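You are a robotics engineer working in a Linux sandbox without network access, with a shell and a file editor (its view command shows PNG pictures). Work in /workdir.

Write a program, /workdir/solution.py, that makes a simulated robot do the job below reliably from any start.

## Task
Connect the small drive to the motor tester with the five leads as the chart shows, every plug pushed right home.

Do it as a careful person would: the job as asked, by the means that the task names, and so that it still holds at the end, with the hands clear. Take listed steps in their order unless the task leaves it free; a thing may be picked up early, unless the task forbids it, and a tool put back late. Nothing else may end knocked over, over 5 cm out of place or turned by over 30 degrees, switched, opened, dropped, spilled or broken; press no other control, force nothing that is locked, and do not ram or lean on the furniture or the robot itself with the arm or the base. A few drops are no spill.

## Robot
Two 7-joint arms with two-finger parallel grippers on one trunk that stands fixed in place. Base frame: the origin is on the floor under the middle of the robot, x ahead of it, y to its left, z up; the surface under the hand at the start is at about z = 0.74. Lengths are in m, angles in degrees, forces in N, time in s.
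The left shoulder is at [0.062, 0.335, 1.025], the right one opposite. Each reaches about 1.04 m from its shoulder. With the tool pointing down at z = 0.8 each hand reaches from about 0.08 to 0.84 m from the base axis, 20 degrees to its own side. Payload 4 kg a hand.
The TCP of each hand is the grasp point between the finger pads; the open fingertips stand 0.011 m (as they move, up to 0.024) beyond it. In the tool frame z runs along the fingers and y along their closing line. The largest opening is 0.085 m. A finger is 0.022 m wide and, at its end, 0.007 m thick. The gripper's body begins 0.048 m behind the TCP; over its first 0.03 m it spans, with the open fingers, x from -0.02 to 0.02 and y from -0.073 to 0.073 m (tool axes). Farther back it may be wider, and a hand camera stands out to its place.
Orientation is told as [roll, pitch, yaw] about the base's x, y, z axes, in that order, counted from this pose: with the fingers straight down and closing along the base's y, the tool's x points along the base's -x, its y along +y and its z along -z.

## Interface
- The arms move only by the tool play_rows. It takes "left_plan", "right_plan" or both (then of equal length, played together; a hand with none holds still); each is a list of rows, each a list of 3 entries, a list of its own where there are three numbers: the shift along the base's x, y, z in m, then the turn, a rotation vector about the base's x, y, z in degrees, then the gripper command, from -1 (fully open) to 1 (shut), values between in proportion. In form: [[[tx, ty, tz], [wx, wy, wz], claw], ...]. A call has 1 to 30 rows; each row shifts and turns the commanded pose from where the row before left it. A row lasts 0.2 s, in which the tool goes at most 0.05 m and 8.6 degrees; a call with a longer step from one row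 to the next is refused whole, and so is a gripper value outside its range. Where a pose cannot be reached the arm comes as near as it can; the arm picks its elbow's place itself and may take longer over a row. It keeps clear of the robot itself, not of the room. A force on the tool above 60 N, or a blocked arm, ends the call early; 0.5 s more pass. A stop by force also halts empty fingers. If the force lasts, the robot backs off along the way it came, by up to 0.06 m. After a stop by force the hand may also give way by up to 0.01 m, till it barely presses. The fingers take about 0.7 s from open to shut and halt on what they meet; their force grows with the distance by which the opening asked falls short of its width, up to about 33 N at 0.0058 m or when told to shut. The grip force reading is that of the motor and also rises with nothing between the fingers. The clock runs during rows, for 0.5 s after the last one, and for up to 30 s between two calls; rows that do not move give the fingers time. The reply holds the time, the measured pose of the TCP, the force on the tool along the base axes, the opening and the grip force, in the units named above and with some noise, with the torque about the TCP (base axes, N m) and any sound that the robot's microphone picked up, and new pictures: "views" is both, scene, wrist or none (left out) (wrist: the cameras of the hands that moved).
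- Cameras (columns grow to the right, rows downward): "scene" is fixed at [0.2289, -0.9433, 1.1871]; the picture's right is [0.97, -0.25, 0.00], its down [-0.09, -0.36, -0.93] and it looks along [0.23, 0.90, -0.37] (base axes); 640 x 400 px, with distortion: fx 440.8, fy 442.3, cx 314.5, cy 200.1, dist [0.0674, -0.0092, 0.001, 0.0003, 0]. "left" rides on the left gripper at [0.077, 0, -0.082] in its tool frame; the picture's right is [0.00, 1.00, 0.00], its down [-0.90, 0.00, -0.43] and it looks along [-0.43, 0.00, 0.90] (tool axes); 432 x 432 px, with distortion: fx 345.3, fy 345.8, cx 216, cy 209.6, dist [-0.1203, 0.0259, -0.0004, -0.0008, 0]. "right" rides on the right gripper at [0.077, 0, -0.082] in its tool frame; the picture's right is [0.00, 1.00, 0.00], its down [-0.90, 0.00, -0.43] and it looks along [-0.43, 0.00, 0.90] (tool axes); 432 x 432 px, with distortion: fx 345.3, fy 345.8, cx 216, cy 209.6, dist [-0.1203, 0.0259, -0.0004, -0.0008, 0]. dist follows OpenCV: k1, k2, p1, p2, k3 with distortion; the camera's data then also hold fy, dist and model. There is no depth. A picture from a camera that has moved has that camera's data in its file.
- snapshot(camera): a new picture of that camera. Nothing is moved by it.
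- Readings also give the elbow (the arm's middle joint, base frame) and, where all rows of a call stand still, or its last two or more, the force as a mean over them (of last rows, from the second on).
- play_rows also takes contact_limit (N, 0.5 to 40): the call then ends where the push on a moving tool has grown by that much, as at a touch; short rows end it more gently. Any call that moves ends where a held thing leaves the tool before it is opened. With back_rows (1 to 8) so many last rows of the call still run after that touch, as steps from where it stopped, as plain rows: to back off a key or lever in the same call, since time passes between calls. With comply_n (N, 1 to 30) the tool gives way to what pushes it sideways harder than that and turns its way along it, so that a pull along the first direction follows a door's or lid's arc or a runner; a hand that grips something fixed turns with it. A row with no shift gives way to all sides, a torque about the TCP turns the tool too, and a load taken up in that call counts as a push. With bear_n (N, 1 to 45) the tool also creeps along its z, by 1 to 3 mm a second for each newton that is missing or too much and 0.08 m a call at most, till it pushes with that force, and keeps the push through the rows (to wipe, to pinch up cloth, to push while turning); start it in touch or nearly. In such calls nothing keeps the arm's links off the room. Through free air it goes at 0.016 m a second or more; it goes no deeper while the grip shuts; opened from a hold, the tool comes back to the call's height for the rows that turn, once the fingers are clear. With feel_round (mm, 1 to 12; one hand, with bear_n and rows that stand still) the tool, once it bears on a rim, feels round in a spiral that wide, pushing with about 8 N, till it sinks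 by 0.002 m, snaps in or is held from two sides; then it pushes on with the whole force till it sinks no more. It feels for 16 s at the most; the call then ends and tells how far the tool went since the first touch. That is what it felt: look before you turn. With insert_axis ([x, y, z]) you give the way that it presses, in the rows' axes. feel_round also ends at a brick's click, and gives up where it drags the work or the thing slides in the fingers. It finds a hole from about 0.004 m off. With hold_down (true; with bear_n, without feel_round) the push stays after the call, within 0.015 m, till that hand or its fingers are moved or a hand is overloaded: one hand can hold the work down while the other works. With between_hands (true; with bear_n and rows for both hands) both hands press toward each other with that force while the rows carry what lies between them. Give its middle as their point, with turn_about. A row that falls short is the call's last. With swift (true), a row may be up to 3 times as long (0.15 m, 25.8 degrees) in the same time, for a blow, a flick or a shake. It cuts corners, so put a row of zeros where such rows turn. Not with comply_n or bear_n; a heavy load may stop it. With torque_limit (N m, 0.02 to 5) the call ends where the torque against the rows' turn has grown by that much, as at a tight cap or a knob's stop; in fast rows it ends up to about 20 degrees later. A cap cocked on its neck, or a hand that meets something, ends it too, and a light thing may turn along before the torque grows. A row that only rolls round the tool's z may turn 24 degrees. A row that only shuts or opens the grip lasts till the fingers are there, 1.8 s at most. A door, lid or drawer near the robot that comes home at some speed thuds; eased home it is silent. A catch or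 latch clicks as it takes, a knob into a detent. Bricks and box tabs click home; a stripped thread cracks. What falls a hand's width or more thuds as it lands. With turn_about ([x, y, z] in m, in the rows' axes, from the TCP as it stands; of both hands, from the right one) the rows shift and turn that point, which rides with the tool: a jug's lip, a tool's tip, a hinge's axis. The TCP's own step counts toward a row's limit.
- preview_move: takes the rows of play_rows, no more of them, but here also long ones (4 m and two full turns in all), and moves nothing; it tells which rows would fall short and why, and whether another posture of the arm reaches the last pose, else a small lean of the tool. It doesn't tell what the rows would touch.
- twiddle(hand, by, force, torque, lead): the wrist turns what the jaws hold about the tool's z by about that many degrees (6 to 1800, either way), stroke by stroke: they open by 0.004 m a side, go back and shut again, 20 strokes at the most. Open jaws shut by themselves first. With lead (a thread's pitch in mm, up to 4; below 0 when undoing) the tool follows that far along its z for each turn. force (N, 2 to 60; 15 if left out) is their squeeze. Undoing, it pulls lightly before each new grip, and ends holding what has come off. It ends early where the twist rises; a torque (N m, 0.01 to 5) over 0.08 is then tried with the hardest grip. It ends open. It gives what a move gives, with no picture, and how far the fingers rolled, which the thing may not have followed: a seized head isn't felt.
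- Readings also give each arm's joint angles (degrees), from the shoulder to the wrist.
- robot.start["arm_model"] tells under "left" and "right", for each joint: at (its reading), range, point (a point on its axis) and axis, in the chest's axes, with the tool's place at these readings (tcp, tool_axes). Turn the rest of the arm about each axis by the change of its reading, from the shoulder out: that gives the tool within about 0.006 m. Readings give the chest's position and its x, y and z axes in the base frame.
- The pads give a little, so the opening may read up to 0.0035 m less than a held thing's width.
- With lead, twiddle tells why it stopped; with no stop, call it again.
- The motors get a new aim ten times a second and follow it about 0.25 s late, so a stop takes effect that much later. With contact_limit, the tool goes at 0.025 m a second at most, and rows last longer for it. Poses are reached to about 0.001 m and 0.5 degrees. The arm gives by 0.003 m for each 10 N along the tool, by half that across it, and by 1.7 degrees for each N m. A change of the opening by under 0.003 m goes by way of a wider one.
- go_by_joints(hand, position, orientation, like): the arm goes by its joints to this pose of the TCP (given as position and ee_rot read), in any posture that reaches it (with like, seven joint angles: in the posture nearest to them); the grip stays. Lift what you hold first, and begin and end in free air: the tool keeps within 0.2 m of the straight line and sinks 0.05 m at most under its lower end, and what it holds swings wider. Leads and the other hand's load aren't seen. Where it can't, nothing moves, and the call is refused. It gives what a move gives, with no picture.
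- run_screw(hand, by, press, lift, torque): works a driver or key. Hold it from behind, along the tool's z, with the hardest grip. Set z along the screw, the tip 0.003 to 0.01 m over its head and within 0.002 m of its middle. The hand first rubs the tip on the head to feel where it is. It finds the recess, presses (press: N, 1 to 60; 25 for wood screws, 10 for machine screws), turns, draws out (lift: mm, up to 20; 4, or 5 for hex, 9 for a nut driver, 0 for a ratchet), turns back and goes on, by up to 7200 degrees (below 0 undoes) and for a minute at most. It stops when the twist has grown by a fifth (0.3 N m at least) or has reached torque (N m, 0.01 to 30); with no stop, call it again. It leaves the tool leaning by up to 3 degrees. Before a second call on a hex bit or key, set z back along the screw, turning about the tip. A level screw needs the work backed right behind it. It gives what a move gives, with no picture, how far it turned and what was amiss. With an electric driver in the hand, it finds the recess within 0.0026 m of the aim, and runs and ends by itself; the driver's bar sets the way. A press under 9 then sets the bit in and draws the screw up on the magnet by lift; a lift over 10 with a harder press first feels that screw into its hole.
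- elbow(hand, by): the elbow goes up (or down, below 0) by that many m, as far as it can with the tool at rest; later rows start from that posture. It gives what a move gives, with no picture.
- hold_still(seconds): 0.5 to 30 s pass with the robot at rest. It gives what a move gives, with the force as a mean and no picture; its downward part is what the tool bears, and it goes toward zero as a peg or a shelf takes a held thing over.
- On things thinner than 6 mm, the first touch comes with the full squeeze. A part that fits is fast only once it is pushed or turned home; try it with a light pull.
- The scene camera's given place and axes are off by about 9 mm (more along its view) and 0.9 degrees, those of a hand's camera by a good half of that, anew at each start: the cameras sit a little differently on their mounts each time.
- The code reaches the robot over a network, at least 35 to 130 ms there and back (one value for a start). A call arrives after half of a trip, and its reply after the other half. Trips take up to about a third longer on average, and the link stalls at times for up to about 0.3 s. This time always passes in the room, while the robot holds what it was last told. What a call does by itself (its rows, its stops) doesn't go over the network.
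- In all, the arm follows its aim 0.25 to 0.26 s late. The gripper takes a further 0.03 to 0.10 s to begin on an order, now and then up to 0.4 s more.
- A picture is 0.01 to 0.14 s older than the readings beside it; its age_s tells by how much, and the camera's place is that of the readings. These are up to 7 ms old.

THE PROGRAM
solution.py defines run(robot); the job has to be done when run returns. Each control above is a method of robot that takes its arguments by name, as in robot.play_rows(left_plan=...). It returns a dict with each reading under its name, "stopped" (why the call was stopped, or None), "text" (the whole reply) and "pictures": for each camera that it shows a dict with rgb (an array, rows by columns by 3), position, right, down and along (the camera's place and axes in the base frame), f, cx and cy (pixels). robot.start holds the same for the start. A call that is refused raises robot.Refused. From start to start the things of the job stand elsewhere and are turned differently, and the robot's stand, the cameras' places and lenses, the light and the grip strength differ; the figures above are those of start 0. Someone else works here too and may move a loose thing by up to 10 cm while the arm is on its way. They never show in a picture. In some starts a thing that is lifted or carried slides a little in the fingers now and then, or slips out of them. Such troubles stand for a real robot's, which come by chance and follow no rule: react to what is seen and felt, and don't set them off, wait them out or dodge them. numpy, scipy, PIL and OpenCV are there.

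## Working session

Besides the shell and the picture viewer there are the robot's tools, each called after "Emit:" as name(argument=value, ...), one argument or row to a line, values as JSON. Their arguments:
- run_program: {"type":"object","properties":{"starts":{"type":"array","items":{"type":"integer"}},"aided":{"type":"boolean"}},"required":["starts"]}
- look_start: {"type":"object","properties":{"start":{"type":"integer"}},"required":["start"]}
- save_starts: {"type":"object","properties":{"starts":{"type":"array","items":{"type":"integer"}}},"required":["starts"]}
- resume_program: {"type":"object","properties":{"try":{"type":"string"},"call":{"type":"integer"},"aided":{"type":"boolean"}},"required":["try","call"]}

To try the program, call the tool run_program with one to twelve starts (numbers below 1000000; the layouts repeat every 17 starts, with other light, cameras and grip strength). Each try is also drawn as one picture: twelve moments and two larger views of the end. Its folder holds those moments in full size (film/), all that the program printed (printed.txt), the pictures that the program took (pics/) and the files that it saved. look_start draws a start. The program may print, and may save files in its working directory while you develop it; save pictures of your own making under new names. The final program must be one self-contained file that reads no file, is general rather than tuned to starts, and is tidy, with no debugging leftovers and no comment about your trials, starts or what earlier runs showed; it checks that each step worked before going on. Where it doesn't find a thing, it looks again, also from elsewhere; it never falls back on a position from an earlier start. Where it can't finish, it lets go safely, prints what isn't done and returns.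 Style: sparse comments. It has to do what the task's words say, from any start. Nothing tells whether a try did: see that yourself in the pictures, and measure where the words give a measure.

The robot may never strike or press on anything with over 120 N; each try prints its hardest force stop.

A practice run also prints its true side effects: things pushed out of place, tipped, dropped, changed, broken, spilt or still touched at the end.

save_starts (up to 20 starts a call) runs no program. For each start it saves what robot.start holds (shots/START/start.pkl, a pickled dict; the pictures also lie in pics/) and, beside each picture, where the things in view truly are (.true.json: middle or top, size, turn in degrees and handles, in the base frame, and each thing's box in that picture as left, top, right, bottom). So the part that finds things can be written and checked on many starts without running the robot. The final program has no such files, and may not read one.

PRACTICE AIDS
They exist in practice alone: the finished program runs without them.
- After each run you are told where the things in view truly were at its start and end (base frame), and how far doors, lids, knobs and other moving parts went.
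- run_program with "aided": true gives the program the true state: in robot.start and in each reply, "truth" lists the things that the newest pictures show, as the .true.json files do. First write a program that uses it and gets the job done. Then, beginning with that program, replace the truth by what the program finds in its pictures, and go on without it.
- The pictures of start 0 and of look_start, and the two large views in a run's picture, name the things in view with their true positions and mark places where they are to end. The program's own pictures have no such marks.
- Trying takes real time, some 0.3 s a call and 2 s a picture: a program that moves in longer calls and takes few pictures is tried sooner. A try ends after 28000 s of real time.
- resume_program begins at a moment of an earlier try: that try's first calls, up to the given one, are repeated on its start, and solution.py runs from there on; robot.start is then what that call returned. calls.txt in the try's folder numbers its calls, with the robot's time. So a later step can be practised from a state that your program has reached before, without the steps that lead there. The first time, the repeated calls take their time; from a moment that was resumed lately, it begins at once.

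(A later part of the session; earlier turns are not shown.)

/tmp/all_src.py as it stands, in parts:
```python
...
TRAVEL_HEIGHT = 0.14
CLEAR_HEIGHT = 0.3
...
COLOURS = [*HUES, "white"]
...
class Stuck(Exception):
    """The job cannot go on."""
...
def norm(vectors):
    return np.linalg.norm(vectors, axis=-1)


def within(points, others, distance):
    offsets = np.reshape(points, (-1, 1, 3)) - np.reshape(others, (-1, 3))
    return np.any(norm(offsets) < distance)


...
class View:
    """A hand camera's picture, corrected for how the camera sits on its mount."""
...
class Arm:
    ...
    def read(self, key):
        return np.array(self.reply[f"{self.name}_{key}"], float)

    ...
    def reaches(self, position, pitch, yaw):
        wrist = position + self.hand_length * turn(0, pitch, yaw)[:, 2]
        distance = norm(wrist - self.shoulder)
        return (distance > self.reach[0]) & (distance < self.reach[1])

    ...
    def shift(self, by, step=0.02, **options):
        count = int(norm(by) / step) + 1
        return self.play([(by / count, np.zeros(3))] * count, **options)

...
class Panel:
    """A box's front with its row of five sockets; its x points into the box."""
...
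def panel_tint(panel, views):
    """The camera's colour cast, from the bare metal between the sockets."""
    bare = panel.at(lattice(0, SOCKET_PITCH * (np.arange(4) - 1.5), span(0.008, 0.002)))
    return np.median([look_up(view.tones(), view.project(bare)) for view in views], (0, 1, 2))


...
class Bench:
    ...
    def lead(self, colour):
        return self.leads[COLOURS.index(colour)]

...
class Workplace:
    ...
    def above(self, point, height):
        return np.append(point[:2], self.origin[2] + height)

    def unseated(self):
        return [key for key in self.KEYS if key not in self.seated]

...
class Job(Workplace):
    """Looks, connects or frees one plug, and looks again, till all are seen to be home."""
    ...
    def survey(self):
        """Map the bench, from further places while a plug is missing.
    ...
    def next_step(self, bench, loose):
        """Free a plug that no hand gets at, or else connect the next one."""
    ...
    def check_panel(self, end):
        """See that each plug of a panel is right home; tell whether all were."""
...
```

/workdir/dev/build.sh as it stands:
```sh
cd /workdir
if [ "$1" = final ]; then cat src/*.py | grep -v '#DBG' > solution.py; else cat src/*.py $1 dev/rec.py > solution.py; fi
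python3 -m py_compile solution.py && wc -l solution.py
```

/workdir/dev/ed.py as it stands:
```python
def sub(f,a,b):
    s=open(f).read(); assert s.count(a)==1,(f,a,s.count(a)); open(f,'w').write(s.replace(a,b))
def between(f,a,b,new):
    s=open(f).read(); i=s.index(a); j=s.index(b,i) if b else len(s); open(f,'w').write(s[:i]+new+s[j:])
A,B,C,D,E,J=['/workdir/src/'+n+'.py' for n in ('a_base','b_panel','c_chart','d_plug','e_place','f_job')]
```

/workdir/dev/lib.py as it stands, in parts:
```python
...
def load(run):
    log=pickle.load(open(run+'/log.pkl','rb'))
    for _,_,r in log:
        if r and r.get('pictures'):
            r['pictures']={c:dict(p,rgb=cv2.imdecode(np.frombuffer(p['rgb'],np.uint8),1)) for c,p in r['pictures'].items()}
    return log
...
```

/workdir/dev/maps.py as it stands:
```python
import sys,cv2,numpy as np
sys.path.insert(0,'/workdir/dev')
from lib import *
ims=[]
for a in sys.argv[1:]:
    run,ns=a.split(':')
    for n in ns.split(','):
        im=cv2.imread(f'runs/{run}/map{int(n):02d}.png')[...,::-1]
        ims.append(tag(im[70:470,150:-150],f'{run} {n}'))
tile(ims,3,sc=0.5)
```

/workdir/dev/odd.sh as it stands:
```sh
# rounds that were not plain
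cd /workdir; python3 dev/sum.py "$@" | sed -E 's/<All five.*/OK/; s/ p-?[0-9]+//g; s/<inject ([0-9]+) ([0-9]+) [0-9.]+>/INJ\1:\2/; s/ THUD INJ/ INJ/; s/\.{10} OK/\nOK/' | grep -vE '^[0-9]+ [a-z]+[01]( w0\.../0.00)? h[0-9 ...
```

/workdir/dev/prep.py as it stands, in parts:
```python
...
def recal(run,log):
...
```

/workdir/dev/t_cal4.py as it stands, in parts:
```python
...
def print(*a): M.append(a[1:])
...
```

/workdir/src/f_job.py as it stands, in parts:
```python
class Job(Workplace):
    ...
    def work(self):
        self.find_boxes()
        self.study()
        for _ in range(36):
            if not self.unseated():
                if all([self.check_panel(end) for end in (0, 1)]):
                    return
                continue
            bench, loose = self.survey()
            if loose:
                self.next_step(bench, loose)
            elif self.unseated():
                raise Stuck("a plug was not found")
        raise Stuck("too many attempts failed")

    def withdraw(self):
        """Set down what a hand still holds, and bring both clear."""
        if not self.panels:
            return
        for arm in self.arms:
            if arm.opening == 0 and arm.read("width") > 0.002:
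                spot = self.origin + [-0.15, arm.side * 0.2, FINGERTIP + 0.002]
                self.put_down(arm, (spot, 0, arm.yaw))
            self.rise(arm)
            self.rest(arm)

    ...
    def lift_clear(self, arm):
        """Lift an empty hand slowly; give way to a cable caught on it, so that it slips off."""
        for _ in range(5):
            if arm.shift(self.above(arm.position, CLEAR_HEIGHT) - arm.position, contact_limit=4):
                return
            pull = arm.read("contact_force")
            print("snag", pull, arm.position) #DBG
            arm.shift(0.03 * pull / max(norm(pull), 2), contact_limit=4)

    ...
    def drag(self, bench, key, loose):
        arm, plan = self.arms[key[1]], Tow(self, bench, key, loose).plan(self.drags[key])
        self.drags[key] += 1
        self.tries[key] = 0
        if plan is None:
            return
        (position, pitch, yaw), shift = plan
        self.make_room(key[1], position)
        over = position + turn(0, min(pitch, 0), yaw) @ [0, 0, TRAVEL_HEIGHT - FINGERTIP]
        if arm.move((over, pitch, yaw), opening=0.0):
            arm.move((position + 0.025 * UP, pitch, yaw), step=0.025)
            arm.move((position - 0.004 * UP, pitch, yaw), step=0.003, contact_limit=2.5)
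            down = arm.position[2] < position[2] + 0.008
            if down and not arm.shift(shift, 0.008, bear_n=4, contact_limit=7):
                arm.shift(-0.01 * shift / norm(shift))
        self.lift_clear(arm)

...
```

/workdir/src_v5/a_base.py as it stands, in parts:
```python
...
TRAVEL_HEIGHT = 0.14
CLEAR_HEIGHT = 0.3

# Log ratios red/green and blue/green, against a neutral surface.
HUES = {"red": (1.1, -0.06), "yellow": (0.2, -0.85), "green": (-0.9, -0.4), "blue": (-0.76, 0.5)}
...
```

View /tmp/a.png

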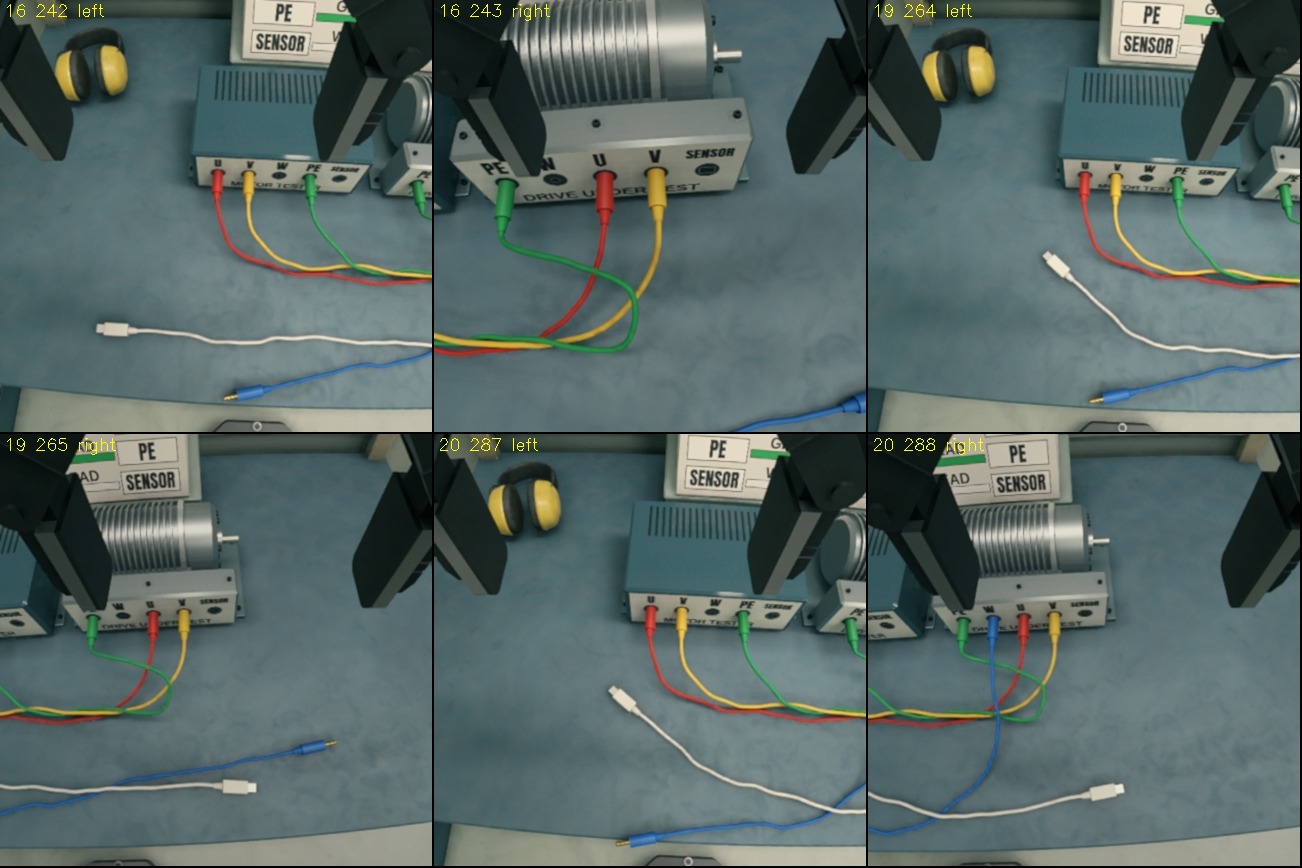

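```bash
cd /workdir && cat > dev/dragstat.py <<'EOF'
import sys,re,pickle,numpy as np
for d in sys.argv[1:]:
    L=open(d+'/moves.txt').read().split('\n'); out=[]; want=None; prev=None
    for l in L:
        if l.startswith('>>> drag'): want=np.linalg.norm([float(x) for x in l[l.rindex('[')+1:-1].split()]); c=l[11]
        m=re.search(r"^(\d+) play_rows \S+ \(\d+\) (\{.*?\})? ?([lr]) (\[.*?\]) (\[.*?\]) (\[.*?\]) (\S+)",l)
        if not m: continue
        p=np.array(eval(m[4]))
        if m[2] and "'bear_n'" in m[2] and 'feel' not in m[2]:
            f=np.linalg.norm(eval(m[6]))
            out.append(f"{c}{np.linalg.norm(p-prev)*100:.0f}/{want*100:.0f}!{f:.0f}" if 'stopped in' in l else f'.{f:.0f}')
        prev=p
    print(d[5:].replace('_start',':'),' '.join(out))
EOF
python3 dev/dragstat.py runs/013* runs/020* runs/021* runs/022* | cut -c1-220; python3 dev/maps.py 022_start82:1,4,7,12,13,16,17,20,27 022_start123:1,4,7,10,11,14,17,19,30
```

```text
013:51 .6
013:52 .4 .4 .5 .4 .4
013:53 .4 .5 .7
013:55 b3/10!2 b2/10!4 .4 b2/13!3 b1/10!2 .4 b1/10!2 b2/13!4 .8 .5 b1/4!3 b1/7!2 .4
013:57 .4 .4 .4 .5 .4 .3 .5
013:58 .4 .3 .5 .4 .5
013:59 .4 .5 .5
013:60 .5 .7
013:63 .8 .5 y11/16!3
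013:64 .6 .6
013:66 .6 .4 .3 .5 .5 .4
013:67 .5 .4
020:103 .4 .3 .4 .5 .5 .3
020:104 .4 .5 .5
020:105 .4 .6 .4 .3
020:106 b2/13!3 b2/10!2 b2/10!4 b2/10!2 b10/10!3 .7 .4 .5
020:108 .4 .4 .4 .5 .5 .4
020:109 .5 .4 .5 .4 .5
020:113 .4
020:114 .7 y4/4!0 .7
020:115 .3 .7 .6 .5 .5 .6
020:116 b2/7!3 b2/7!3 .4 .6 .7 .3
020:117 .5 .4 .4 .4 .3
020:118 .5 .4
021:120 .3 .4 .4 .5 .5 .4 .3 .4
021:122 .4 .6 .4 .4 .5 .3 .5 b3/10!2 b4/10!1 b3/10!2 b3/10!1 b3/10!2 b3/10!3 b4/10!1 b4/10!1 b3/10!1 b3/10!0 b7/13!1 b2/10!2 b2/10!2 b2/10!2 b3/13!1 b7/10!2
021:123 .7 b1/10!2 b1/10!3 b9/10!1 .5 .5 .5 .3 .6 .4 .3
021:131 .9 .5 y15/16!2 .5 .3 .3
021:132 .5 .6 .4 .4 .5 .5
021:133 b3/7!3 .6 g9/10!2 .7 .4 .4 .5 .5 .4 .4
021:134 .6 .4 .4 .6 .5
021:135 .4 .5 .6 .2 .5 .4 .6 .3
021:79 .5 g5/13!1 .3 .4 .5 .4 .4
021:91 .5 .3 .4 .4 .5 .5
022:122 .4 .7 .4 .5 .5
022:123 b1/10!2 b4/10!2 b1/13!3 b1/7!3 .6 b1/10!2 .3 .5 .6 b2/4!2 b1/4!1 b3/4!2 .4 .4 .6 b6/7!1 b3/10!2 .3 .3 .8
022:135 .5 .4 .4 .4 .4
022:82 b3/7!3 b1/7!1 b0/7!3 .7 .7 b1/7!2 b2/7!2 b1/7!3 b4/7!1 .4 .4 w2/7!2 w9/13!1 w1/7!0 .6 .3 .5 .3 .4 .4 .3 .3 .6 .5 .5
```

View /tmp/a.png

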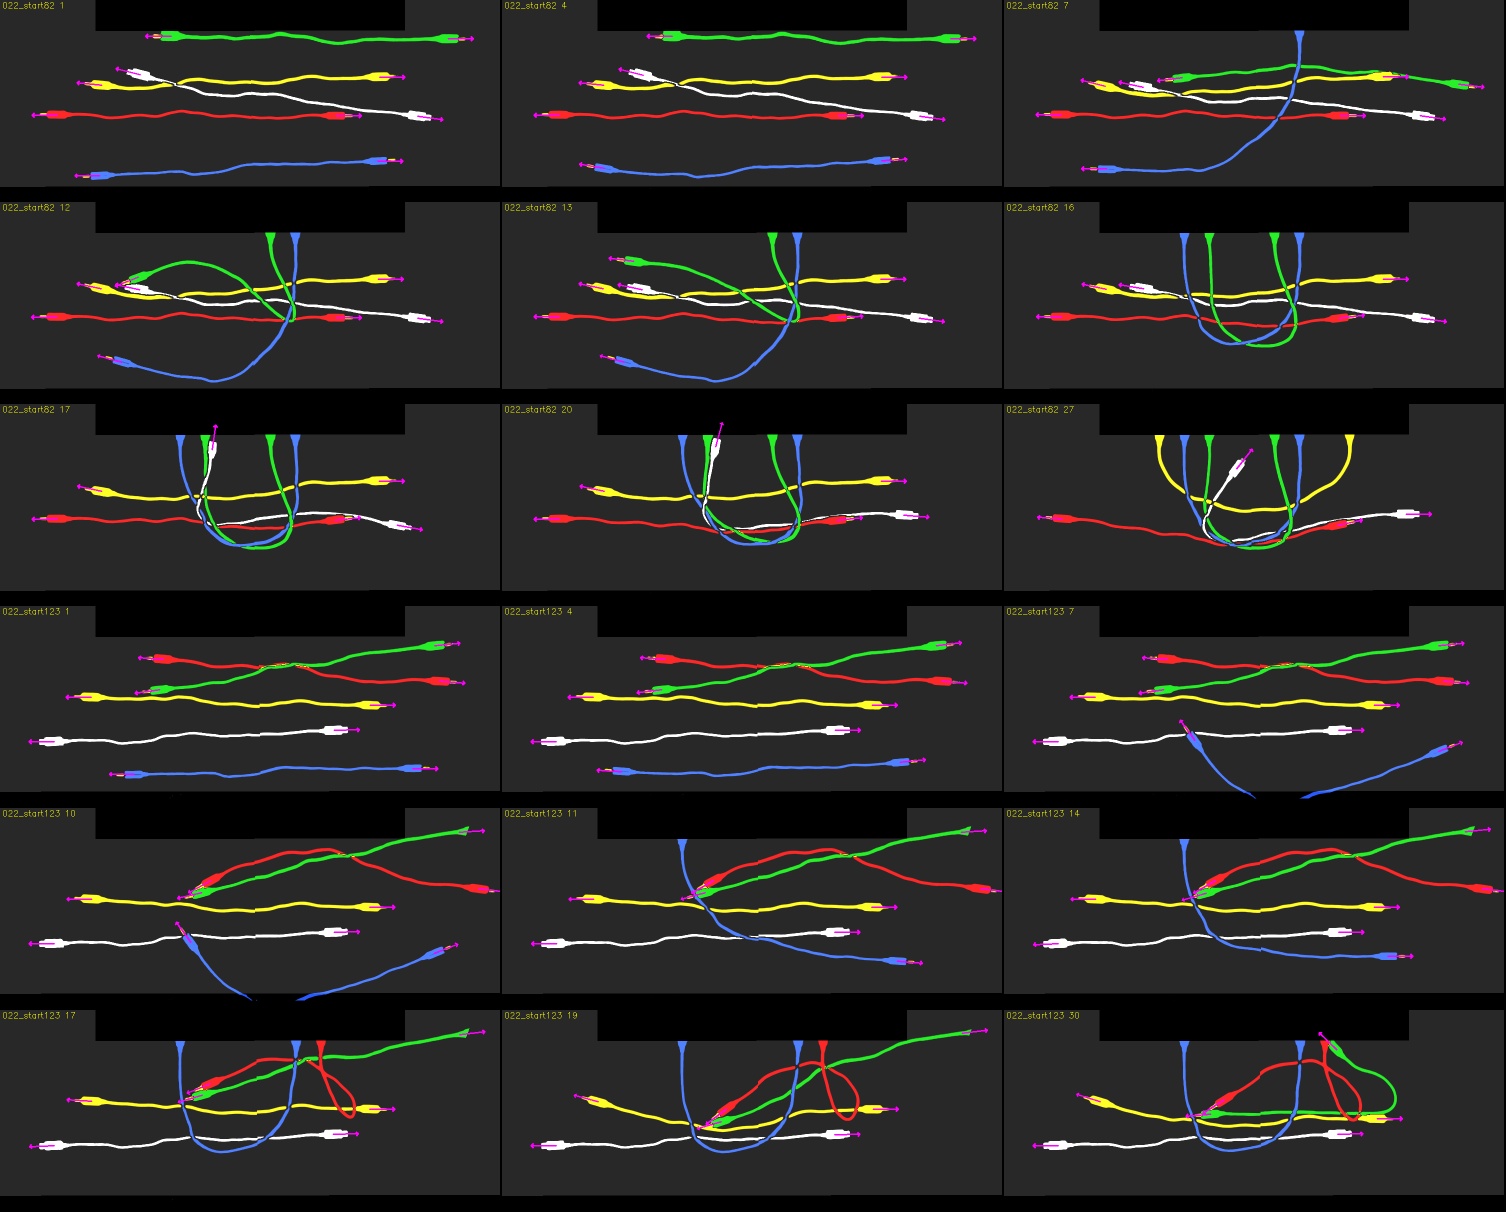

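```bash
cd /workdir && cat > /tmp/e7.py <<'EOF'
exec(open('/workdir/dev/ed.py').read())
sub(J,'''            if down and not arm.shift(shift, 0.008, bear_n=4, contact_limit=7):
''','''            # Unless they go towards the boxes, the fingers can stretch a connected lead.
            limit = 18 if shift[0] > 0.4 * norm(shift) or not self.seated else 7
            if down and not arm.shift(shift, 0.008, bear_n=4, contact_limit=limit):
''')
between(J,'        for _ in range(36):','    def withdraw','''        counts = []
        while not counts or len(counts) - np.argmax(counts) < PATIENCE:
            counts.append(len(self.seated))
            if not self.unseated():
                if all([self.check_panel(end) for end in (0, 1)]):
                    return
                continue
            bench, loose = self.survey()
            if loose:
                self.next_step(bench, loose)
            elif self.unseated():
                raise Stuck("a plug was not found")
        raise Stuck("too many attempts in a row failed")

''')
sub(A,'CLEAR_HEIGHT = 0.3\n','CLEAR_HEIGHT = 0.3\nPATIENCE = 24\n')
EOF
python3 /tmp/e7.py; sh dev/build.sh; grep -B3 -A2 "out of reach" runs/022_start122/moves.txt | cut -c1-330 | head -14
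```

```text
1388 solution.py
196 play_rows 489.8 (1)  l [0.6401, 0.0054, 0.8157] [0.0, 1.2, -0.1] [-3.6, -0.1, -1.2] 0.0149 [18, 66, -34, 45, 31, 77, 138] 
197 play_rows 491.9 (1)  l [0.6401, 0.0054, 0.8157] [0.0, 1.2, -0.1] [-0.1, 0.7, -0.5] 0.024 [18, 66, -34, 45, 31, 77, 138] 
198 play_rows 493.2 (1)  l [0.6409, 0.0061, 0.8363] [0.0, 1.2, -0.1] [0.2, -0.6, -0.9] 0.024 [18, 65, -34, 44, 30, 79, 138] 
199 play_rows 501.3 (5) {'contact_limit': 4} l [0.6411, 0.0062, 1.0219] [0.0, 0.6, -0.1] [0.4, 1.1, 0.4] 0.024 [29, 66, -31, 1, 30, 114, 150] ['left hand out of reach, approached as far as the arm can: row 11 (row 11: joint 4 at its end (1 is at the shou']
200 play_rows 504.3 (3)  l [0.4694, 0.1429, 1.1507] [-0.3, 2.9, 3.1] [0.1, 0.9, 0.5] 0.0844 [4, 25, -35, 60, 12, 101, 142] 
201 snapshot None (1)  ['taken']
--
261 play_rows 637.7 (1)  l [0.6384, -0.0401, 0.8135] [0.1, 0.8, -0.2] [-1.2, -0.6, -2.0] 0.0168 [25, 68, -28, 36, 26, 79, 139] 
262 play_rows 638.9 (1)  l [0.6393, -0.0398, 0.8151] [0.1, 0.8, 0.1] [-0.1, -0.2, 0.1] 0.026 [25, 68, -28, 36, 26, 80, 138] 
263 play_rows 640.1 (1)  l [0.6395, -0.0405, 0.8358] [0.0, 0.8, 0.0] [0.3, 0.0, -0.7] 0.026 [26, 68, -28, 34, 25, 82, 139] 
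264 play_rows 646.3 (5) {'contact_limit': 4} l [0.6382, -0.0389, 0.9733] [-0.1, 0.6, 0.1] [0.1, -0.6, -0.2] 0.026 [32, 70, -26, 1, 25, 110, 147] ['left hand out of reach, approached as far as the arm can: row 8 (row 8: joint 4 at its end (1 is at the should']
265 play_rows 648.8 (4)  l [0.4687, 0.1404, 1.1521] [-0.2, 2.6, 2.8] [0.6, 0.1, 0.1] 0.0849 [6, 24, -31, 60, 10, 101, 144] 
266 play_rows 650.6 (5)  r [0.4149, -0.2577, 0.8807] [0.0, -0.1, -101.2] [-0.1, -0.2, -0.5] 0.0168 [-9, 23, -27, 116, 15, 45, 52] 
```

```bash
cd /workdir && cat > /tmp/e8.py <<'EOF'
exec(open('/workdir/dev/ed.py').read())
sub(J,'''        for _ in range(5):
            if arm.shift(self.above(arm.position, CLEAR_HEIGHT) - arm.position, contact_limit=4):
''','''        height, (_, pitch, yaw) = CLEAR_HEIGHT, arm.read("ee_rot")
        while height > TRAVEL_HEIGHT and not arm.reaches(self.above(arm.position, height), pitch, yaw):
            height -= 0.01
        for _ in range(5):
            if arm.shift(self.above(arm.position, height) - arm.position, contact_limit=4):
''')
sub(J,'''        height, (_, pitch, yaw) = CLEAR_HEIGHT, arm.read("ee_rot")
        while height > TRAVEL_HEIGHT and not arm.reaches(self.above(arm.position, height), pitch, yaw):
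''','''        height, angles = CLEAR_HEIGHT, arm.read("ee_rot")[1:]
        while height > TRAVEL_HEIGHT and not arm.reaches(self.above(arm.position, height), *angles):
''')
EOF
python3 /tmp/e8.py; awk 'length>100 && !/#DBG/ {print FILENAME": "FNR}' src/*.py; sh dev/build.sh
```

```text
1391 solution.py
```

Emit:
run_program(
  starts=[123,82,140,133,139,136],
  aided=true,
)

```text
start 123: the program ran to its end; ended at 1204 s after 512 calls; force stops 0; side effects: none; picture: runs/023_start123/film.png
truly, at the start (base frame, m): blue lead middle [0.24, 0.005, 0.743]; blue plug middle [0.234, 0.287, 0.747], turned 1.0 degrees; blue plug middle [0.245, -0.277, 0.747], turned -179.0 degrees; white lead middle [0.31, 0.163, 0.743]; white plug middle [0.3, 0.442, 0.747], turned 2.0 degrees; white plug middle [0.32, -0.117, 0.747], turned -178.0 degrees; red lead middle [0.44, -0.051, 0.743]; red plug middle [0.465, 0.229, 0.747], turned -5.0 degrees; red plug middle [0.419, -0.331, 0.747], turned 176.0 degrees; green lead middle [0.449, -0.043, 0.744]; green plug middle [0.403, 0.235, 0.747], turned 7.0 degrees; green plug middle [0.49, -0.321, 0.747], turned -175.0 degrees; yellow lead middle [0.38, 0.09, 0.743]; yellow plug middle [0.389, 0.371, 0.747], turned -2.0 degrees; yellow plug middle [0.371, -0.192, 0.747], turned 178.0 degrees; ear defenders middle [0.765, 0.54, 0.781], turned -78.0 degrees
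truly, at the end (base frame, m): blue lead middle [0.358, 0.065, 0.766]; blue plug middle [0.496, 0.2, 0.796], turned -90.0 degrees; blue plug middle [0.496, -0.055, 0.796], turned -90.0 degrees; white lead middle [0.368, -0.032, 0.765]; white plug middle [0.493, 0.11, 0.796], turned -90.0 degrees; white plug middle [0.494, -0.19, 0.796], turned -90.0 degrees; red lead middle [0.391, 0.09, 0.77]; red plug middle [0.496, 0.29, 0.796], turned 90.0 degrees; red plug middle [0.496, -0.1, 0.796], turned -90.0 degrees; green lead middle [0.354, 0.059, 0.768]; green plug middle [0.496, 0.155, 0.796], turned -141.0 degrees; green plug middle [0.496, -0.01, 0.796], turned -90.0 degrees; yellow lead middle [0.392, 0.047, 0.768]; yellow plug middle [0.496, 0.245, 0.796], turned -90.0 degrees; yellow plug middle [0.496, -0.145, 0.796], turned -90.0 degrees
All five leads are connected as the chart shows, and every plug is home.

start 82: the program ran to its end; ended at 668 s after 284 calls; force stops 0; side effects: none; picture: runs/023_start82/film.png
truly, at the start (base frame, m): blue lead middle [0.284, 0.023, 0.743]; blue plug middle [0.27, 0.304, 0.747], turned 3.0 degrees; blue plug middle [0.298, -0.259, 0.747], turned -177.0 degrees; white lead middle [0.424, -0.055, 0.744]; white plug middle [0.469, 0.22, 0.748], turned -15.0 degrees; white plug middle [0.387, -0.332, 0.747], turned 172.0 degrees; red lead middle [0.39, 0.108, 0.743]; red plug middle [0.392, 0.39, 0.747], turned 0.0 degrees; red plug middle [0.388, -0.174, 0.747], turned 180.0 degrees; green lead middle [0.545, -0.117, 0.743]; green plug middle [0.547, 0.165, 0.747], turned -1.0 degrees; green plug middle [0.542, -0.399, 0.747], turned 179.0 degrees; yellow lead middle [0.458, 0.02, 0.743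]; yellow plug middle [0.451, 0.301, 0.747], turned -6.0 degrees; yellow plug middle [0.466, -0.261, 0.747], turned -179.0 degrees
truly, at the end (base frame, m): blue lead middle [0.408, 0.024, 0.772]; blue plug middle [0.546, 0.15, 0.796], turned -90.0 degrees; blue plug middle [0.546, -0.105, 0.796], turned -90.0 degrees; white lead middle [0.415, -0.085, 0.769]; white plug middle [0.543, 0.06, 0.796], turned -90.0 degrees; white plug middle [0.543, -0.24, 0.796], turned -90.0 degrees; red lead middle [0.438, 0.039, 0.778]; red plug middle [0.546, 0.24, 0.796], turned -90.0 degrees; red plug middle [0.546, -0.15, 0.796], turned -90.0 degrees; green lead middle [0.406, 0.015, 0.765]; green plug middle [0.546, 0.105, 0.796], turned -91.0 degrees; green plug middle [0.546, -0.06, 0.796], turned -90.0 degrees; yellow lead middle [0.442, 0.007, 0.768]; yellow plug middle [0.545, 0.195, 0.796], turned -90.0 degrees; yellow plug middle [0.546, -0.195, 0.796], turned -90.0 degrees
All five leads are connected as the chart shows, and every plug is home.

start 140: the program ran to its end; ended at 942 s after 405 calls; force stops 0; side effects: none; picture: runs/023_start140/film.png
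truly, at the start (base frame, m): blue lead middle [0.24, 0.005, 0.743]; blue plug middle [0.245, -0.277, 0.747], turned -179.0 degrees; white lead middle [0.31, 0.163, 0.743]; white plug middle [0.3, 0.442, 0.747], turned 2.0 degrees; white plug middle [0.32, -0.117, 0.747], turned -178.0 degrees; red lead middle [0.44, -0.052, 0.743]; red plug middle [0.465, 0.229, 0.747], turned -5.0 degrees; red plug middle [0.419, -0.332, 0.747], turned 176.0 degrees; green lead middle [0.449, -0.043, 0.744]; green plug middle [0.403, 0.235, 0.747], turned 7.0 degrees; green plug middle [0.49, -0.322, 0.747], turned -175.0 degrees; yellow lead middle [0.38, 0.089, 0.743]; yellow plug middle [0.389, 0.371, 0.747], turned -2.0 degrees; yellow plug middle [0.371, -0.192, 0.747], turned 178.0 degrees; wiring chart middle [0.793, 0.05, 0.963], turned -90.0 degrees
truly, at the end (base frame, m): blue lead middle [0.362, 0.05, 0.767]; blue plug middle [0.496, 0.2, 0.796], turned -90.0 degrees; blue plug middle [0.496, -0.055, 0.796], turned -90.0 degrees; white lead middle [0.364, -0.036, 0.771]; white plug middle [0.493, 0.11, 0.796], turned -90.0 degrees; white plug middle [0.493, -0.19, 0.796], turned -90.0 degrees; red lead middle [0.392, 0.089, 0.77]; red plug middle [0.496, 0.29, 0.796], turned 90.0 degrees; red plug middle [0.496, -0.1, 0.796], turned -91.0 degrees; green lead middle [0.363, 0.044, 0.769]; green plug middle [0.496, 0.155, 0.796], turned 90.0 degrees; green plug middle [0.496, -0.01, 0.796], turned -90.0 degrees; yellow lead middle [0.392, 0.047, 0.769]; yellow plug middle [0.496, 0.245, 0.796], turned -90.0 degrees; yellow plug middle [0.496, -0.145, 0.796], turned -90.0 degrees
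All five leads are connected as the chart shows, and every plug is home.

start 133: the program ran to its end; ended at 617 s after 272 calls; force stops 0; side effects: none; picture: runs/023_start133/film.png
truly, at the start (base frame, m): blue lead middle [0.284, 0.023, 0.743]; blue plug middle [0.27, 0.304, 0.747], turned 3.0 degrees; blue plug middle [0.298, -0.259, 0.747], turned -177.0 degrees; white lead middle [0.424, -0.055, 0.744]; white plug middle [0.469, 0.22, 0.748], turned -15.0 degrees; white plug middle [0.387, -0.332, 0.747], turned 172.0 degrees; red lead middle [0.39, 0.107, 0.743]; red plug middle [0.392, 0.389, 0.747], turned 0.0 degrees; red plug middle [0.388, -0.175, 0.747], turned 180.0 degrees; green lead middle [0.545, -0.118, 0.743]; green plug middle [0.548, 0.164, 0.747], turned -1.0 degrees; green plug middle [0.542, -0.4, 0.747], turned 179.0 degrees; yellow lead middle [0.458, 0.02, 0.743]; yellow plug middle [0.451, 0.301, 0.747], turned -6.0 degrees; yellow plug middle [0.466, -0.262, 0.747], turned -179.0 degrees
truly, at the end (base frame, m): blue lead middle [0.409, 0.026, 0.769]; blue plug middle [0.546, 0.15, 0.796], turned -90.0 degrees; blue plug middle [0.546, -0.105, 0.796], turned -90.0 degrees; white lead middle [0.419, -0.072, 0.768]; white plug middle [0.543, 0.06, 0.796], turned -90.0 degrees; white plug middle [0.543, -0.24, 0.795], turned -90.0 degrees; red lead middle [0.438, 0.04, 0.771]; red plug middle [0.546, 0.24, 0.796], turned -89.0 degrees; red plug middle [0.546, -0.15, 0.796], turned -90.0 degrees; green lead middle [0.425, -0.031, 0.77]; green plug middle [0.546, 0.105, 0.796], turned 171.0 degrees; green plug middle [0.546, -0.06, 0.796], turned -90.0 degrees; yellow lead middle [0.441, 0.003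, 0.765]; yellow plug middle [0.546, 0.195, 0.796], turned -90.0 degrees; yellow plug middle [0.546, -0.195, 0.796], turned -90.0 degrees
All five leads are connected as the chart shows, and every plug is home.

start 139: the program ran to its end; ended at 750 s after 302 calls; force stops 0; side effects: none; picture: runs/023_start139/film.png
truly, at the start (base frame, m): blue lead middle [0.424, -0.189, 0.743]; blue plug middle [0.387, 0.091, 0.747], turned 8.0 degrees; blue plug middle [0.461, -0.469, 0.747], turned -172.0 degrees; white lead middle [0.434, -0.01, 0.744]; white plug middle [0.433, 0.27, 0.747], turned 1.0 degrees; white plug middle [0.415, -0.288, 0.748], turned 168.0 degrees; red lead middle [0.586, -0.214, 0.743]; red plug middle [0.637, 0.063, 0.747], turned -2.0 degrees; red plug middle [0.529, -0.489, 0.747], turned 170.0 degrees; green lead middle [0.573, 0.006, 0.744]; green plug middle [0.538, 0.284, 0.747], turned 8.0 degrees; green plug middle [0.643, -0.263, 0.747], turned -167.0 degrees; yellow lead middle [0.568, -0.005, 0.744]; yellow plug middle [0.597, 0.274, 0.747], turned -6.0 degrees; yellow plug middle [0.585, -0.283, 0.748], turned -170.0 degrees
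truly, at the end (base frame, m): blue lead middle [0.508, -0.083, 0.768]; blue plug middle [0.646, 0.05, 0.796], turned -90.0 degrees; blue plug middle [0.646, -0.205, 0.796], turned -90.0 degrees; white lead middle [0.517, -0.188, 0.767]; white plug middle [0.643, -0.04, 0.796], turned -90.0 degrees; white plug middle [0.644, -0.34, 0.796], turned -90.0 degrees; red lead middle [0.546, -0.065, 0.768]; red plug middle [0.646, 0.14, 0.796], turned -91.0 degrees; red plug middle [0.646, -0.25, 0.796], turned -90.0 degrees; green lead middle [0.502, -0.077, 0.763]; green plug middle [0.646, 0.005, 0.796], turned -90.0 degrees; green plug middle [0.646, -0.16, 0.796], turned -90.0 degrees; yellow lead middle [0.538, -0.1, 0.773]; yellow plug middle [0.646, 0.095, 0.796], turned -90.0 degrees; yellow plug middle [0.646, -0.295, 0.796], turned -90.0 degrees
All five leads are connected as the chart shows, and every plug is home.

start 136: the program ran to its end; ended at 575 s after 257 calls; force stops 0; side effects: none; picture: runs/023_start136/film.png
truly, at the start (base frame, m): blue lead middle [0.313, 0.021, 0.743]; blue plug middle [0.313, 0.303, 0.747], turned 0.0 degrees; blue plug middle [0.314, -0.261, 0.747], turned -180.0 degrees; white lead middle [0.408, -0.173, 0.743]; white plug middle [0.368, 0.104, 0.747], turned 9.0 degrees; white plug middle [0.456, -0.448, 0.747], turned -169.0 degrees; red lead middle [0.46, -0.193, 0.743]; red plug middle [0.42, 0.087, 0.747], turned 6.0 degrees; red plug middle [0.501, -0.472, 0.747], turned -173.0 degrees; green lead middle [0.427, -0.073, 0.743]; green plug middle [0.394, 0.206, 0.747], turned 4.0 degrees; green plug middle [0.495, -0.346, 0.748], turned -159.0 degrees; yellow lead middle [0.482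, 0.014, 0.744]; yellow plug middle [0.511, 0.294, 0.747], turned -5.0 degrees; yellow plug middle [0.416, -0.258, 0.752], turned 156.0 degrees
truly, at the end (base frame, m): blue lead middle [0.417, -0.102, 0.77]; blue plug middle [0.546, 0.05, 0.796], turned -90.0 degrees; blue plug middle [0.546, -0.205, 0.796], turned -90.0 degrees; white lead middle [0.418, -0.173, 0.766]; white plug middle [0.543, -0.04, 0.796], turned -90.0 degrees; white plug middle [0.544, -0.34, 0.796], turned -90.0 degrees; red lead middle [0.442, -0.061, 0.767]; red plug middle [0.546, 0.14, 0.796], turned 114.0 degrees; red plug middle [0.546, -0.25, 0.796], turned -90.0 degrees; green lead middle [0.412, -0.109, 0.765]; green plug middle [0.546, 0.005, 0.796], turned -90.0 degrees; green plug middle [0.546, -0.16, 0.796], turned -89.0 degrees; yellow lead middle [0.444, -0.094, 0.767]; yellow plug middle [0.546, 0.095, 0.796], turned -90.0 degrees; yellow plug middle [0.546, -0.295, 0.796], turned -4.0 degrees
All five leads are connected as the chart shows, and every plug is home.
```

```bash
cd /workdir; cat > dev/seq.sh <<'EOF'
cd /workdir; python3 dev/sum.py "$@" | sed -E 's/miss  BAD( [a-z]+ [01]( +-?[0-9]\.[0-9]+){3})+ +//; s/ h0\.[0-9]+\/[0-9]\.[0-9] d[0-9.]+( \*)?( p[0-9]+)+ s-?[0-9.]+[0-9]/ IN/g; s/ c[a-z]inf//g; s/<All five.*/OK/; s/ DRAG /~/' | grep -vE '^[0-9]+ miss [a-z]+ [01]$' | cut -c1-90 | awk '/^==/ {printf "\n"} /^$/ {next} {printf "%s | ", $0}'; echo
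EOF
python3 dev/dragstat.py runs/023*; sh dev/seq.sh runs/023_start123 runs/023_start140; sh dev/odd.sh runs/023_start{82,133,139,136}; python3 dev/maps.py 023_start123:2,3,4,6,8,11,14,18,22,26 023_start140:2,3,5,7,9,11,13,15
```

```text
023:123 .4 .3 .3 .7 .4 .5 .4
023:133 .7 .7 .4
023:136 .5
023:139 .4 .7 .4 .4 .3 .5
023:140 .4 .5 .3 .6 .4
023:82 .8 .7 .7 .4

== runs/023_start123 | 1 blue0~1.0 | 2 blue1~1.0 | 3 red0~3.0 | 4 green1~0.5 | 5 red1 IN | 6 red0 w0.05/0.00 IN | 8 yellow0 IN | 12 yellow1 IN | 15 green0 <inspect: nothing> | 18 white0 <both True> IN IN | 21 green0 <inspect: nothing> | 24 green0 <inspect: nothing> | 27 green0~8.5 | 30 green0 <inspect: nothing> | 33 green0 <inspect: nothing> | 36 green0 <inspect: nothing> | 39 green0~6.5 | 41 green0 <inspect: nothing> | 43 green0 <inspect: nothing> | 45 green0 <inspect: nothing> | 47 green0~5.2 | 48 green1 IN | 49 green0 h0.72/12.0 d6.6 * p4 p7 p12 s-2.1 | 50 blue1 IN | 51 blue0 IN.......... OK | 
== runs/023_start140 | 1 blue0~1.2 | 2 blue1~1.2 | 3 red0~3.0 | 4 green1~0.6 | 5 red1 IN | 6 red0 w0.02/0.00 IN | 9 blue0 w0.19/0.00 IN | 13 blue1 IN | 16 green0 <inspect: nothing> | 20 yellow0 IN | 23 green0 <inspect: nothing> | 26 green0 <inspect: nothing> | 29 green0~6.5 | 31 yellow1 IN | 32 green1 IN | 33 green0 IN | 34 white0 <both True> h0.86/4.4 d2.6 d11.5 * p5 p9 s-0.4 IN.......... OK | 

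== runs/023_start82 | 2 green0 DRAG 2.1 | 5 white0 w0.15/0.00 h0.84/5.3 d6.4 * s-9.7 <snag [-2.9  1.   0.3] [0.5479 0.0597 0.8366]> | OK | 
== runs/023_start133 | 2 green0 DRAG 2.2 | 9 red1 w0.18/0.00 h0.86/11.5 d7.0 * s-1.6 | OK | 
== runs/023_start139 | 2 red0 DRAG 2.0 | 6 green1 DRAG 5.1 | 13 white0 w0.20/0.00 <both True> h0.86/7.4 d2.1 * d12.5 s-0.2 h0.67/1.9 d6.8 * s-1.3 | OK | 
== runs/023_start136 | 1 green1 DRAG 2.4 | OK | 
```

View /tmp/a.png

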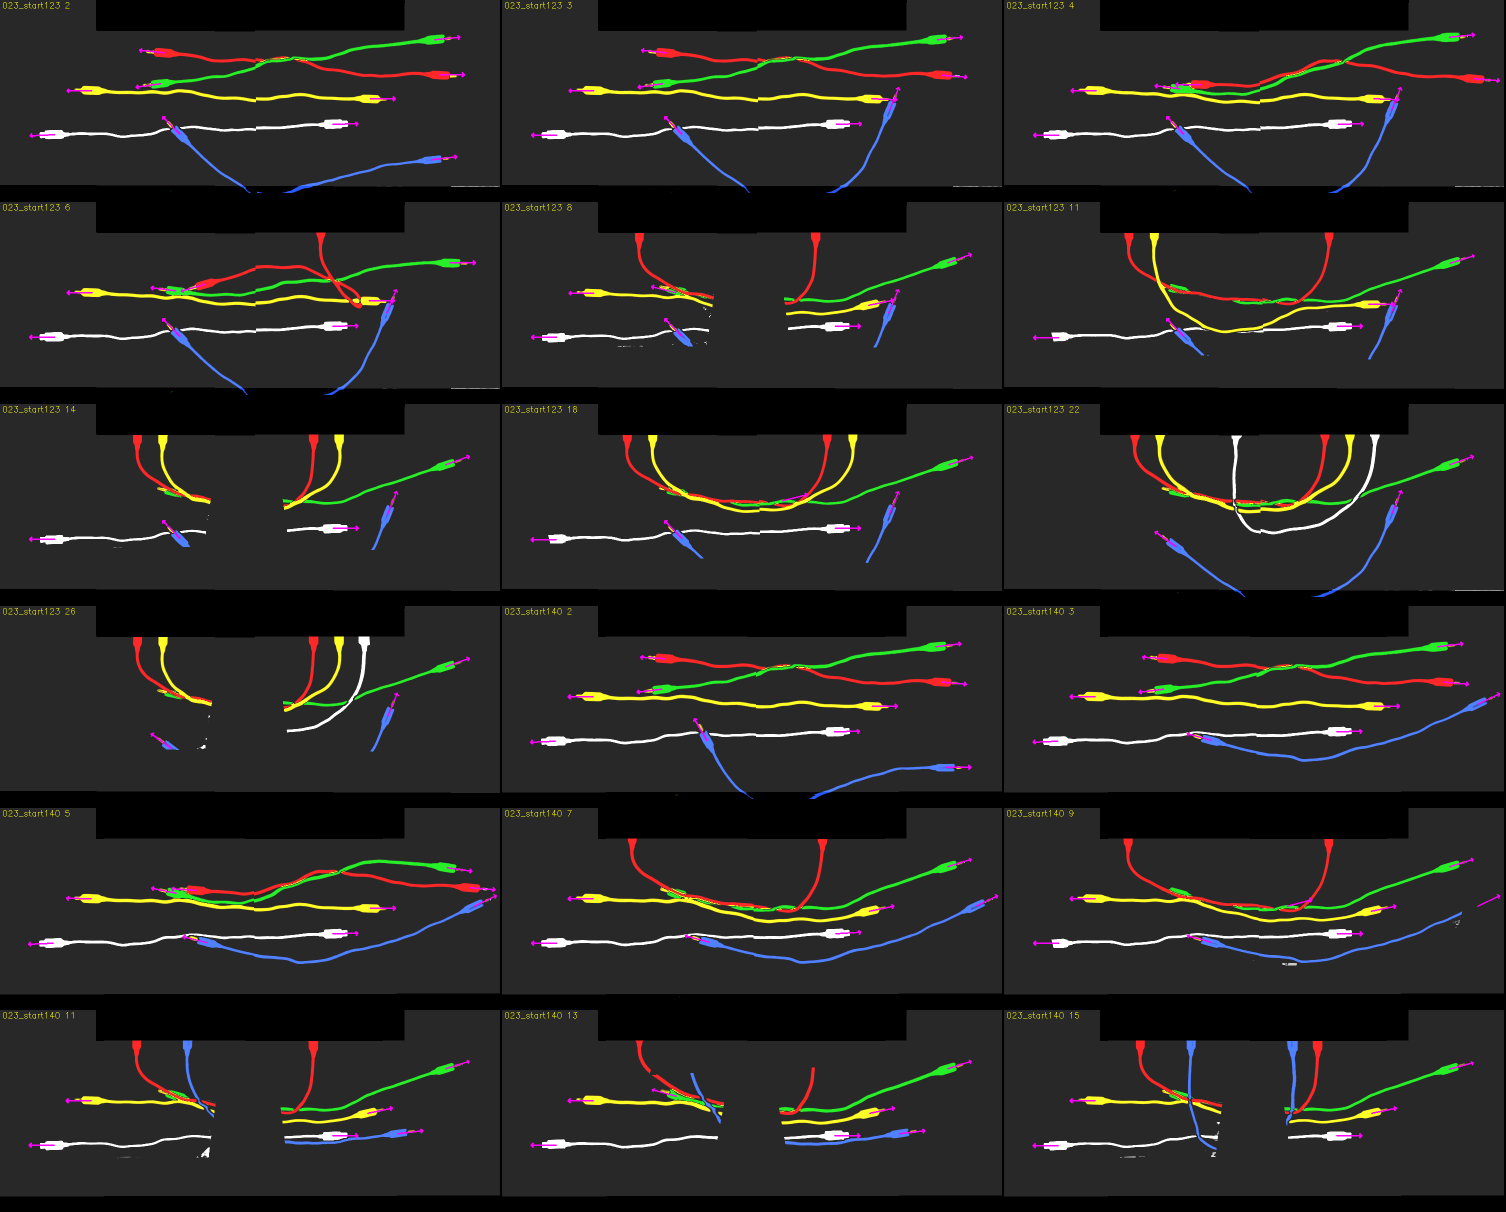

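```bash
cd /workdir && rm -rf src_v6 && cp -r src src_v6 && cat dev/t_all.py; sed -n '/^def calibrate/,$p' src/b_panel.py | tail -22
```

```text
exec(open('/workdir/dev/prep.py').read())
W=[dict(red=0,yellow=1,blue=2,green=3,white=4),dict(green=0,blue=1,red=2,yellow=3,white=4)]
import builtins
M=[]
def print(*a): M.append(a[1:])
for run in sys.argv[1:]:
    log=load(run); C=recal(run,log); cal={h:(m,panel_tint(pn,vs)) for h,(pn,m,vs) in C.items()}; M.clear()
    for h,(pn,m,vs) in C.items(): pn.glyphs=panel_glyphs(pn,vs)
    job=Job.__new__(Job); job.panels=[C['left'][0],C['right'][0]]
    pic=[r['pictures']['right'] for n,k,r in log[1:] if r and 'right' in (r.get('pictures') or {}) and n=='play_rows' and r['right_ee_rot'][1]<-30 and r['right_position'][2]>1.0][0]
    ok=read_chart(View(pic,*cal['right']),job.panels)==W; out=[run[5:],ok,np.min(M,0) if M else None]
    R=[r for n,k,r in log if n=='snapshot'][:2]
    if R:
        V=[View(p,*cal[h]) for r in R for h,p in r['pictures'].items()]
        job.edge=front_edge(V,job.origin,0); b=Bench(V,job.origin+[-0.15,0,PLUG_RADIUS],0.56,1.4,job.is_open)
        S=[[s for s,p in b.find_plugs(c)]+[0,0,0] for c in COLOURS]
        out+=[round(job.edge,3),np.round([s[1] for s in S],2),'false',round(float(max(s[2] for s in S)),2)]
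    builtins.print(*out)
    """Look at a panel from several sides to fix both it and the hand's camera."""
    outlooks = [(0.28, -15, 5, 0), (0.24, -20, 45, 0), (0.24, -36, 0, -8), (0.24, -18, -18, 0),
                (0.24, 5, 20, 10), (0.22, -5, 0, 7), (0.27, -30, 25, 0), (0.26, -10, -10, 5)]
    sightings, views = [], []
    for count, (distance, pitch, yaw, above) in enumerate(outlooks, 1):
        view = arm.look_at(panel.centre, distance, pitch, panel.yaw + arm.side * yaw, above)
        if not sightings:
            near = [item for item in find_panels(view) if within(item[1].centre, panel.centre, 0.1)]
            _, panel = max(near, key=lambda item: item[0], default=(0, panel))
        seen = {i: pixel for i in range(5) if (pixel := measure_socket(view, panel, i)) is not None}
        if len(seen) < 3:
            continue
        sightings.append((view.picture, seen))
        panel, arm.mount, error = adjust(panel, arm.mount, sightings)
        if count >= 6 and len(sightings) >= 5 and error < 0.6:
            views = [View(picture, arm.mount) for picture, _ in sightings]
            arm.tint = panel_tint(panel, views)
            panel.glyphs = panel_glyphs(panel, views)
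            return panel
    raise Stuck(f"the {arm.name} row of sockets could not be measured")
```

```bash
cd /workdir && cat > dev/mk_rounds.py <<'EOF'
exec(open('/workdir/dev/prep.py').read())
from multiprocessing import Pool
W=[dict(red=0,yellow=1,blue=2,green=3,white=4),dict(green=0,blue=1,red=2,yellow=3,white=4)]
def one(run):
    cv2.setNumThreads(1)
    log=load(run); C=recal(run,log); cal={h:(m,panel_tint(pn,vs)) for h,(pn,m,vs) in C.items()}
    P=[C['left'][0],C['right'][0]]
    L=open(run+'/moves.txt').read().split('\n'); snaps=[]; passes=[]; rounds=[]; odd=False; seated=set()
    for l in L:
        if ' snapshot ' in l: snaps.append(int(l.split()[0]))
        if l.startswith('>>> SURVEY'):
            passes.append(snaps[-2:]); odd|='missing []' not in l or 'BAD' in l
        if l.startswith('>>> next'): rounds.append((passes,odd)); passes=[]; odd=False
    out=[]
    for passes,odd in rounds:
        T={c:[] for c in COLOURS}
        for i in sum(passes,[]):
            for t in log[i][2].get('truth') or []:
                if t['name'].endswith(' plug'):
                    c=t['name'].split()[0]; p=np.array(t['centre']); s=[e for e in (0,1) if norm(P[e].sockets[W[e][c]]-p)<0.02]
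                    if s: seated.add((c,s[0]))
                    elif not within(p,T[c],0.01): T[c].append(p)
        V=[[(dict(p,rgb=cv2.imencode('.png',p['rgb'])[1]),*cal[h]) for i in ps for h,p in log[i][2]['pictures'].items()] for ps in passes]
        out.append(dict(views=V,odd=odd,seated=set(seated),truth=T))
    return run,[(p.centre,p.yaw) for p in P],out
if __name__=='__main__':
    with Pool(2) as pool: R=pool.map(one,sorted(glob.glob('runs/02[0-3]_*')))
    pickle.dump(R,open('dev/rounds.pkl','wb')); print(sum(len(r[2]) for r in R),sum(x['odd'] for r in R for x in r[2]))
EOF
export OMP_NUM_THREADS=1; time python3 dev/mk_rounds.py; cat > dev/t_rounds.py <<'EOF'
exec(open('/workdir/dev/prep.py').read())
from multiprocessing import Pool
W=[dict(red=0,yellow=1,blue=2,green=3,white=4),dict(green=0,blue=1,red=2,yellow=3,white=4)]
R=pickle.load(open('dev/rounds.pkl','rb')); ALL=len(sys.argv)>1
class RB: start=pickle.load(open(sorted(glob.glob('shots/*/start.pkl'))[0],'rb'))
def SURVEY(job,b,loose): job.fresh=dict(loose); job.n+=1
def one(k):
    cv2.setNumThreads(1); run,P,rounds=R[k]; out=[]; tot=Counter()
    if run.endswith('021_start122'): rounds=rounds[:19]
    job=Job(RB); job.panels=[Panel(*p) for p in P]; job.edge=0.314; job.wiring=W
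    job.rest=lambda *a,**k:0; job.review_sockets=lambda v:0
    for n,r in enumerate(rounds):
        if not (ALL or r['odd'] or rounds[min(n+1,len(rounds)-1)]['odd']): continue
        V=[[View(dict(p,rgb=cv2.imdecode(p['rgb'],1)),m,t) for p,m,t in ps] for ps in r['views']]
        job.seated=r['seated']; job.n=0
        for e,arm in enumerate(job.arms): arm.view=lambda e=e:V[job.n if job.n<len(V) else 0][e]
        b,loose=job.survey(); s=''
        for key in job.unseated():
            c=key[0]; need=2-sum(k[0]==c for k in job.seated); T=list(r['truth'][c])
            if len(T)<need:
                for seq in (rounds[n::-1],rounds[n:]):
                    T+=next((q['truth'][c] for q in seq if len(q['truth'][c])>=max(1,2-sum(k[0]==c for k in q['seated']))),[])
            p=loose.get(key); res='none' if p is None else ('ok' if within(p.centre,T,0.025) else 'FALSE')+('' if key in job.fresh else '-old')
            tot[res]+=1
            if res!='ok': s+=f' {c[0]}{key[1]}:{res}'
        if s: out.append(f'{n}{s}')
    return run,out,tot
if __name__=='__main__':
    tot=Counter()
    with Pool(2) as pool:
        for run,out,t in pool.imap(one,range(len(R))):
            tot+=t
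            if out: print(run[5:],' | '.join(out),flush=True)
    print(tot)
EOF
time python3 dev/t_rounds.py
```

```text
640 68
020_start117 0 b1:FALSE
021_start134 0 b1:FALSE
022_start123 9 g1:FALSE | 10 g1:FALSE | 11 g1:FALSE | 12 g1:FALSE | 13 g1:FALSE | 14 g1:FALSE | 15 g1:FALSE | 16 g1:FALSE | 17 g1:FALSE | 18 g1:FALSE | 19 g1:FALSE | 20 g1:FALSE | 21 g1:FALSE | 22 g1:FALSE
023_start123 8 g0:FALSE | 9 g0:FALSE | 10 g0:FALSE | 11 g0:FALSE | 12 g0:FALSE | 13 g0:FALSE | 14 g0:FALSE | 15 g0:FALSE | 16 g0:FALSE | 17 g0:FALSE | 18 g0:FALSE | 19 g0:FALSE | 20 g0:FALSE
023_start140 6 g0:FALSE | 8 g0:FALSE | 10 g0:FALSE | 11 g0:FALSE | 12 g0:FALSE
Counter({'ok': 382, 'FALSE': 34})
real	0m48.978s
user	1m22.848s
sys	0m3.180s

real	1m48.344s
user	3m8.427s
sys	0m8.284s
```

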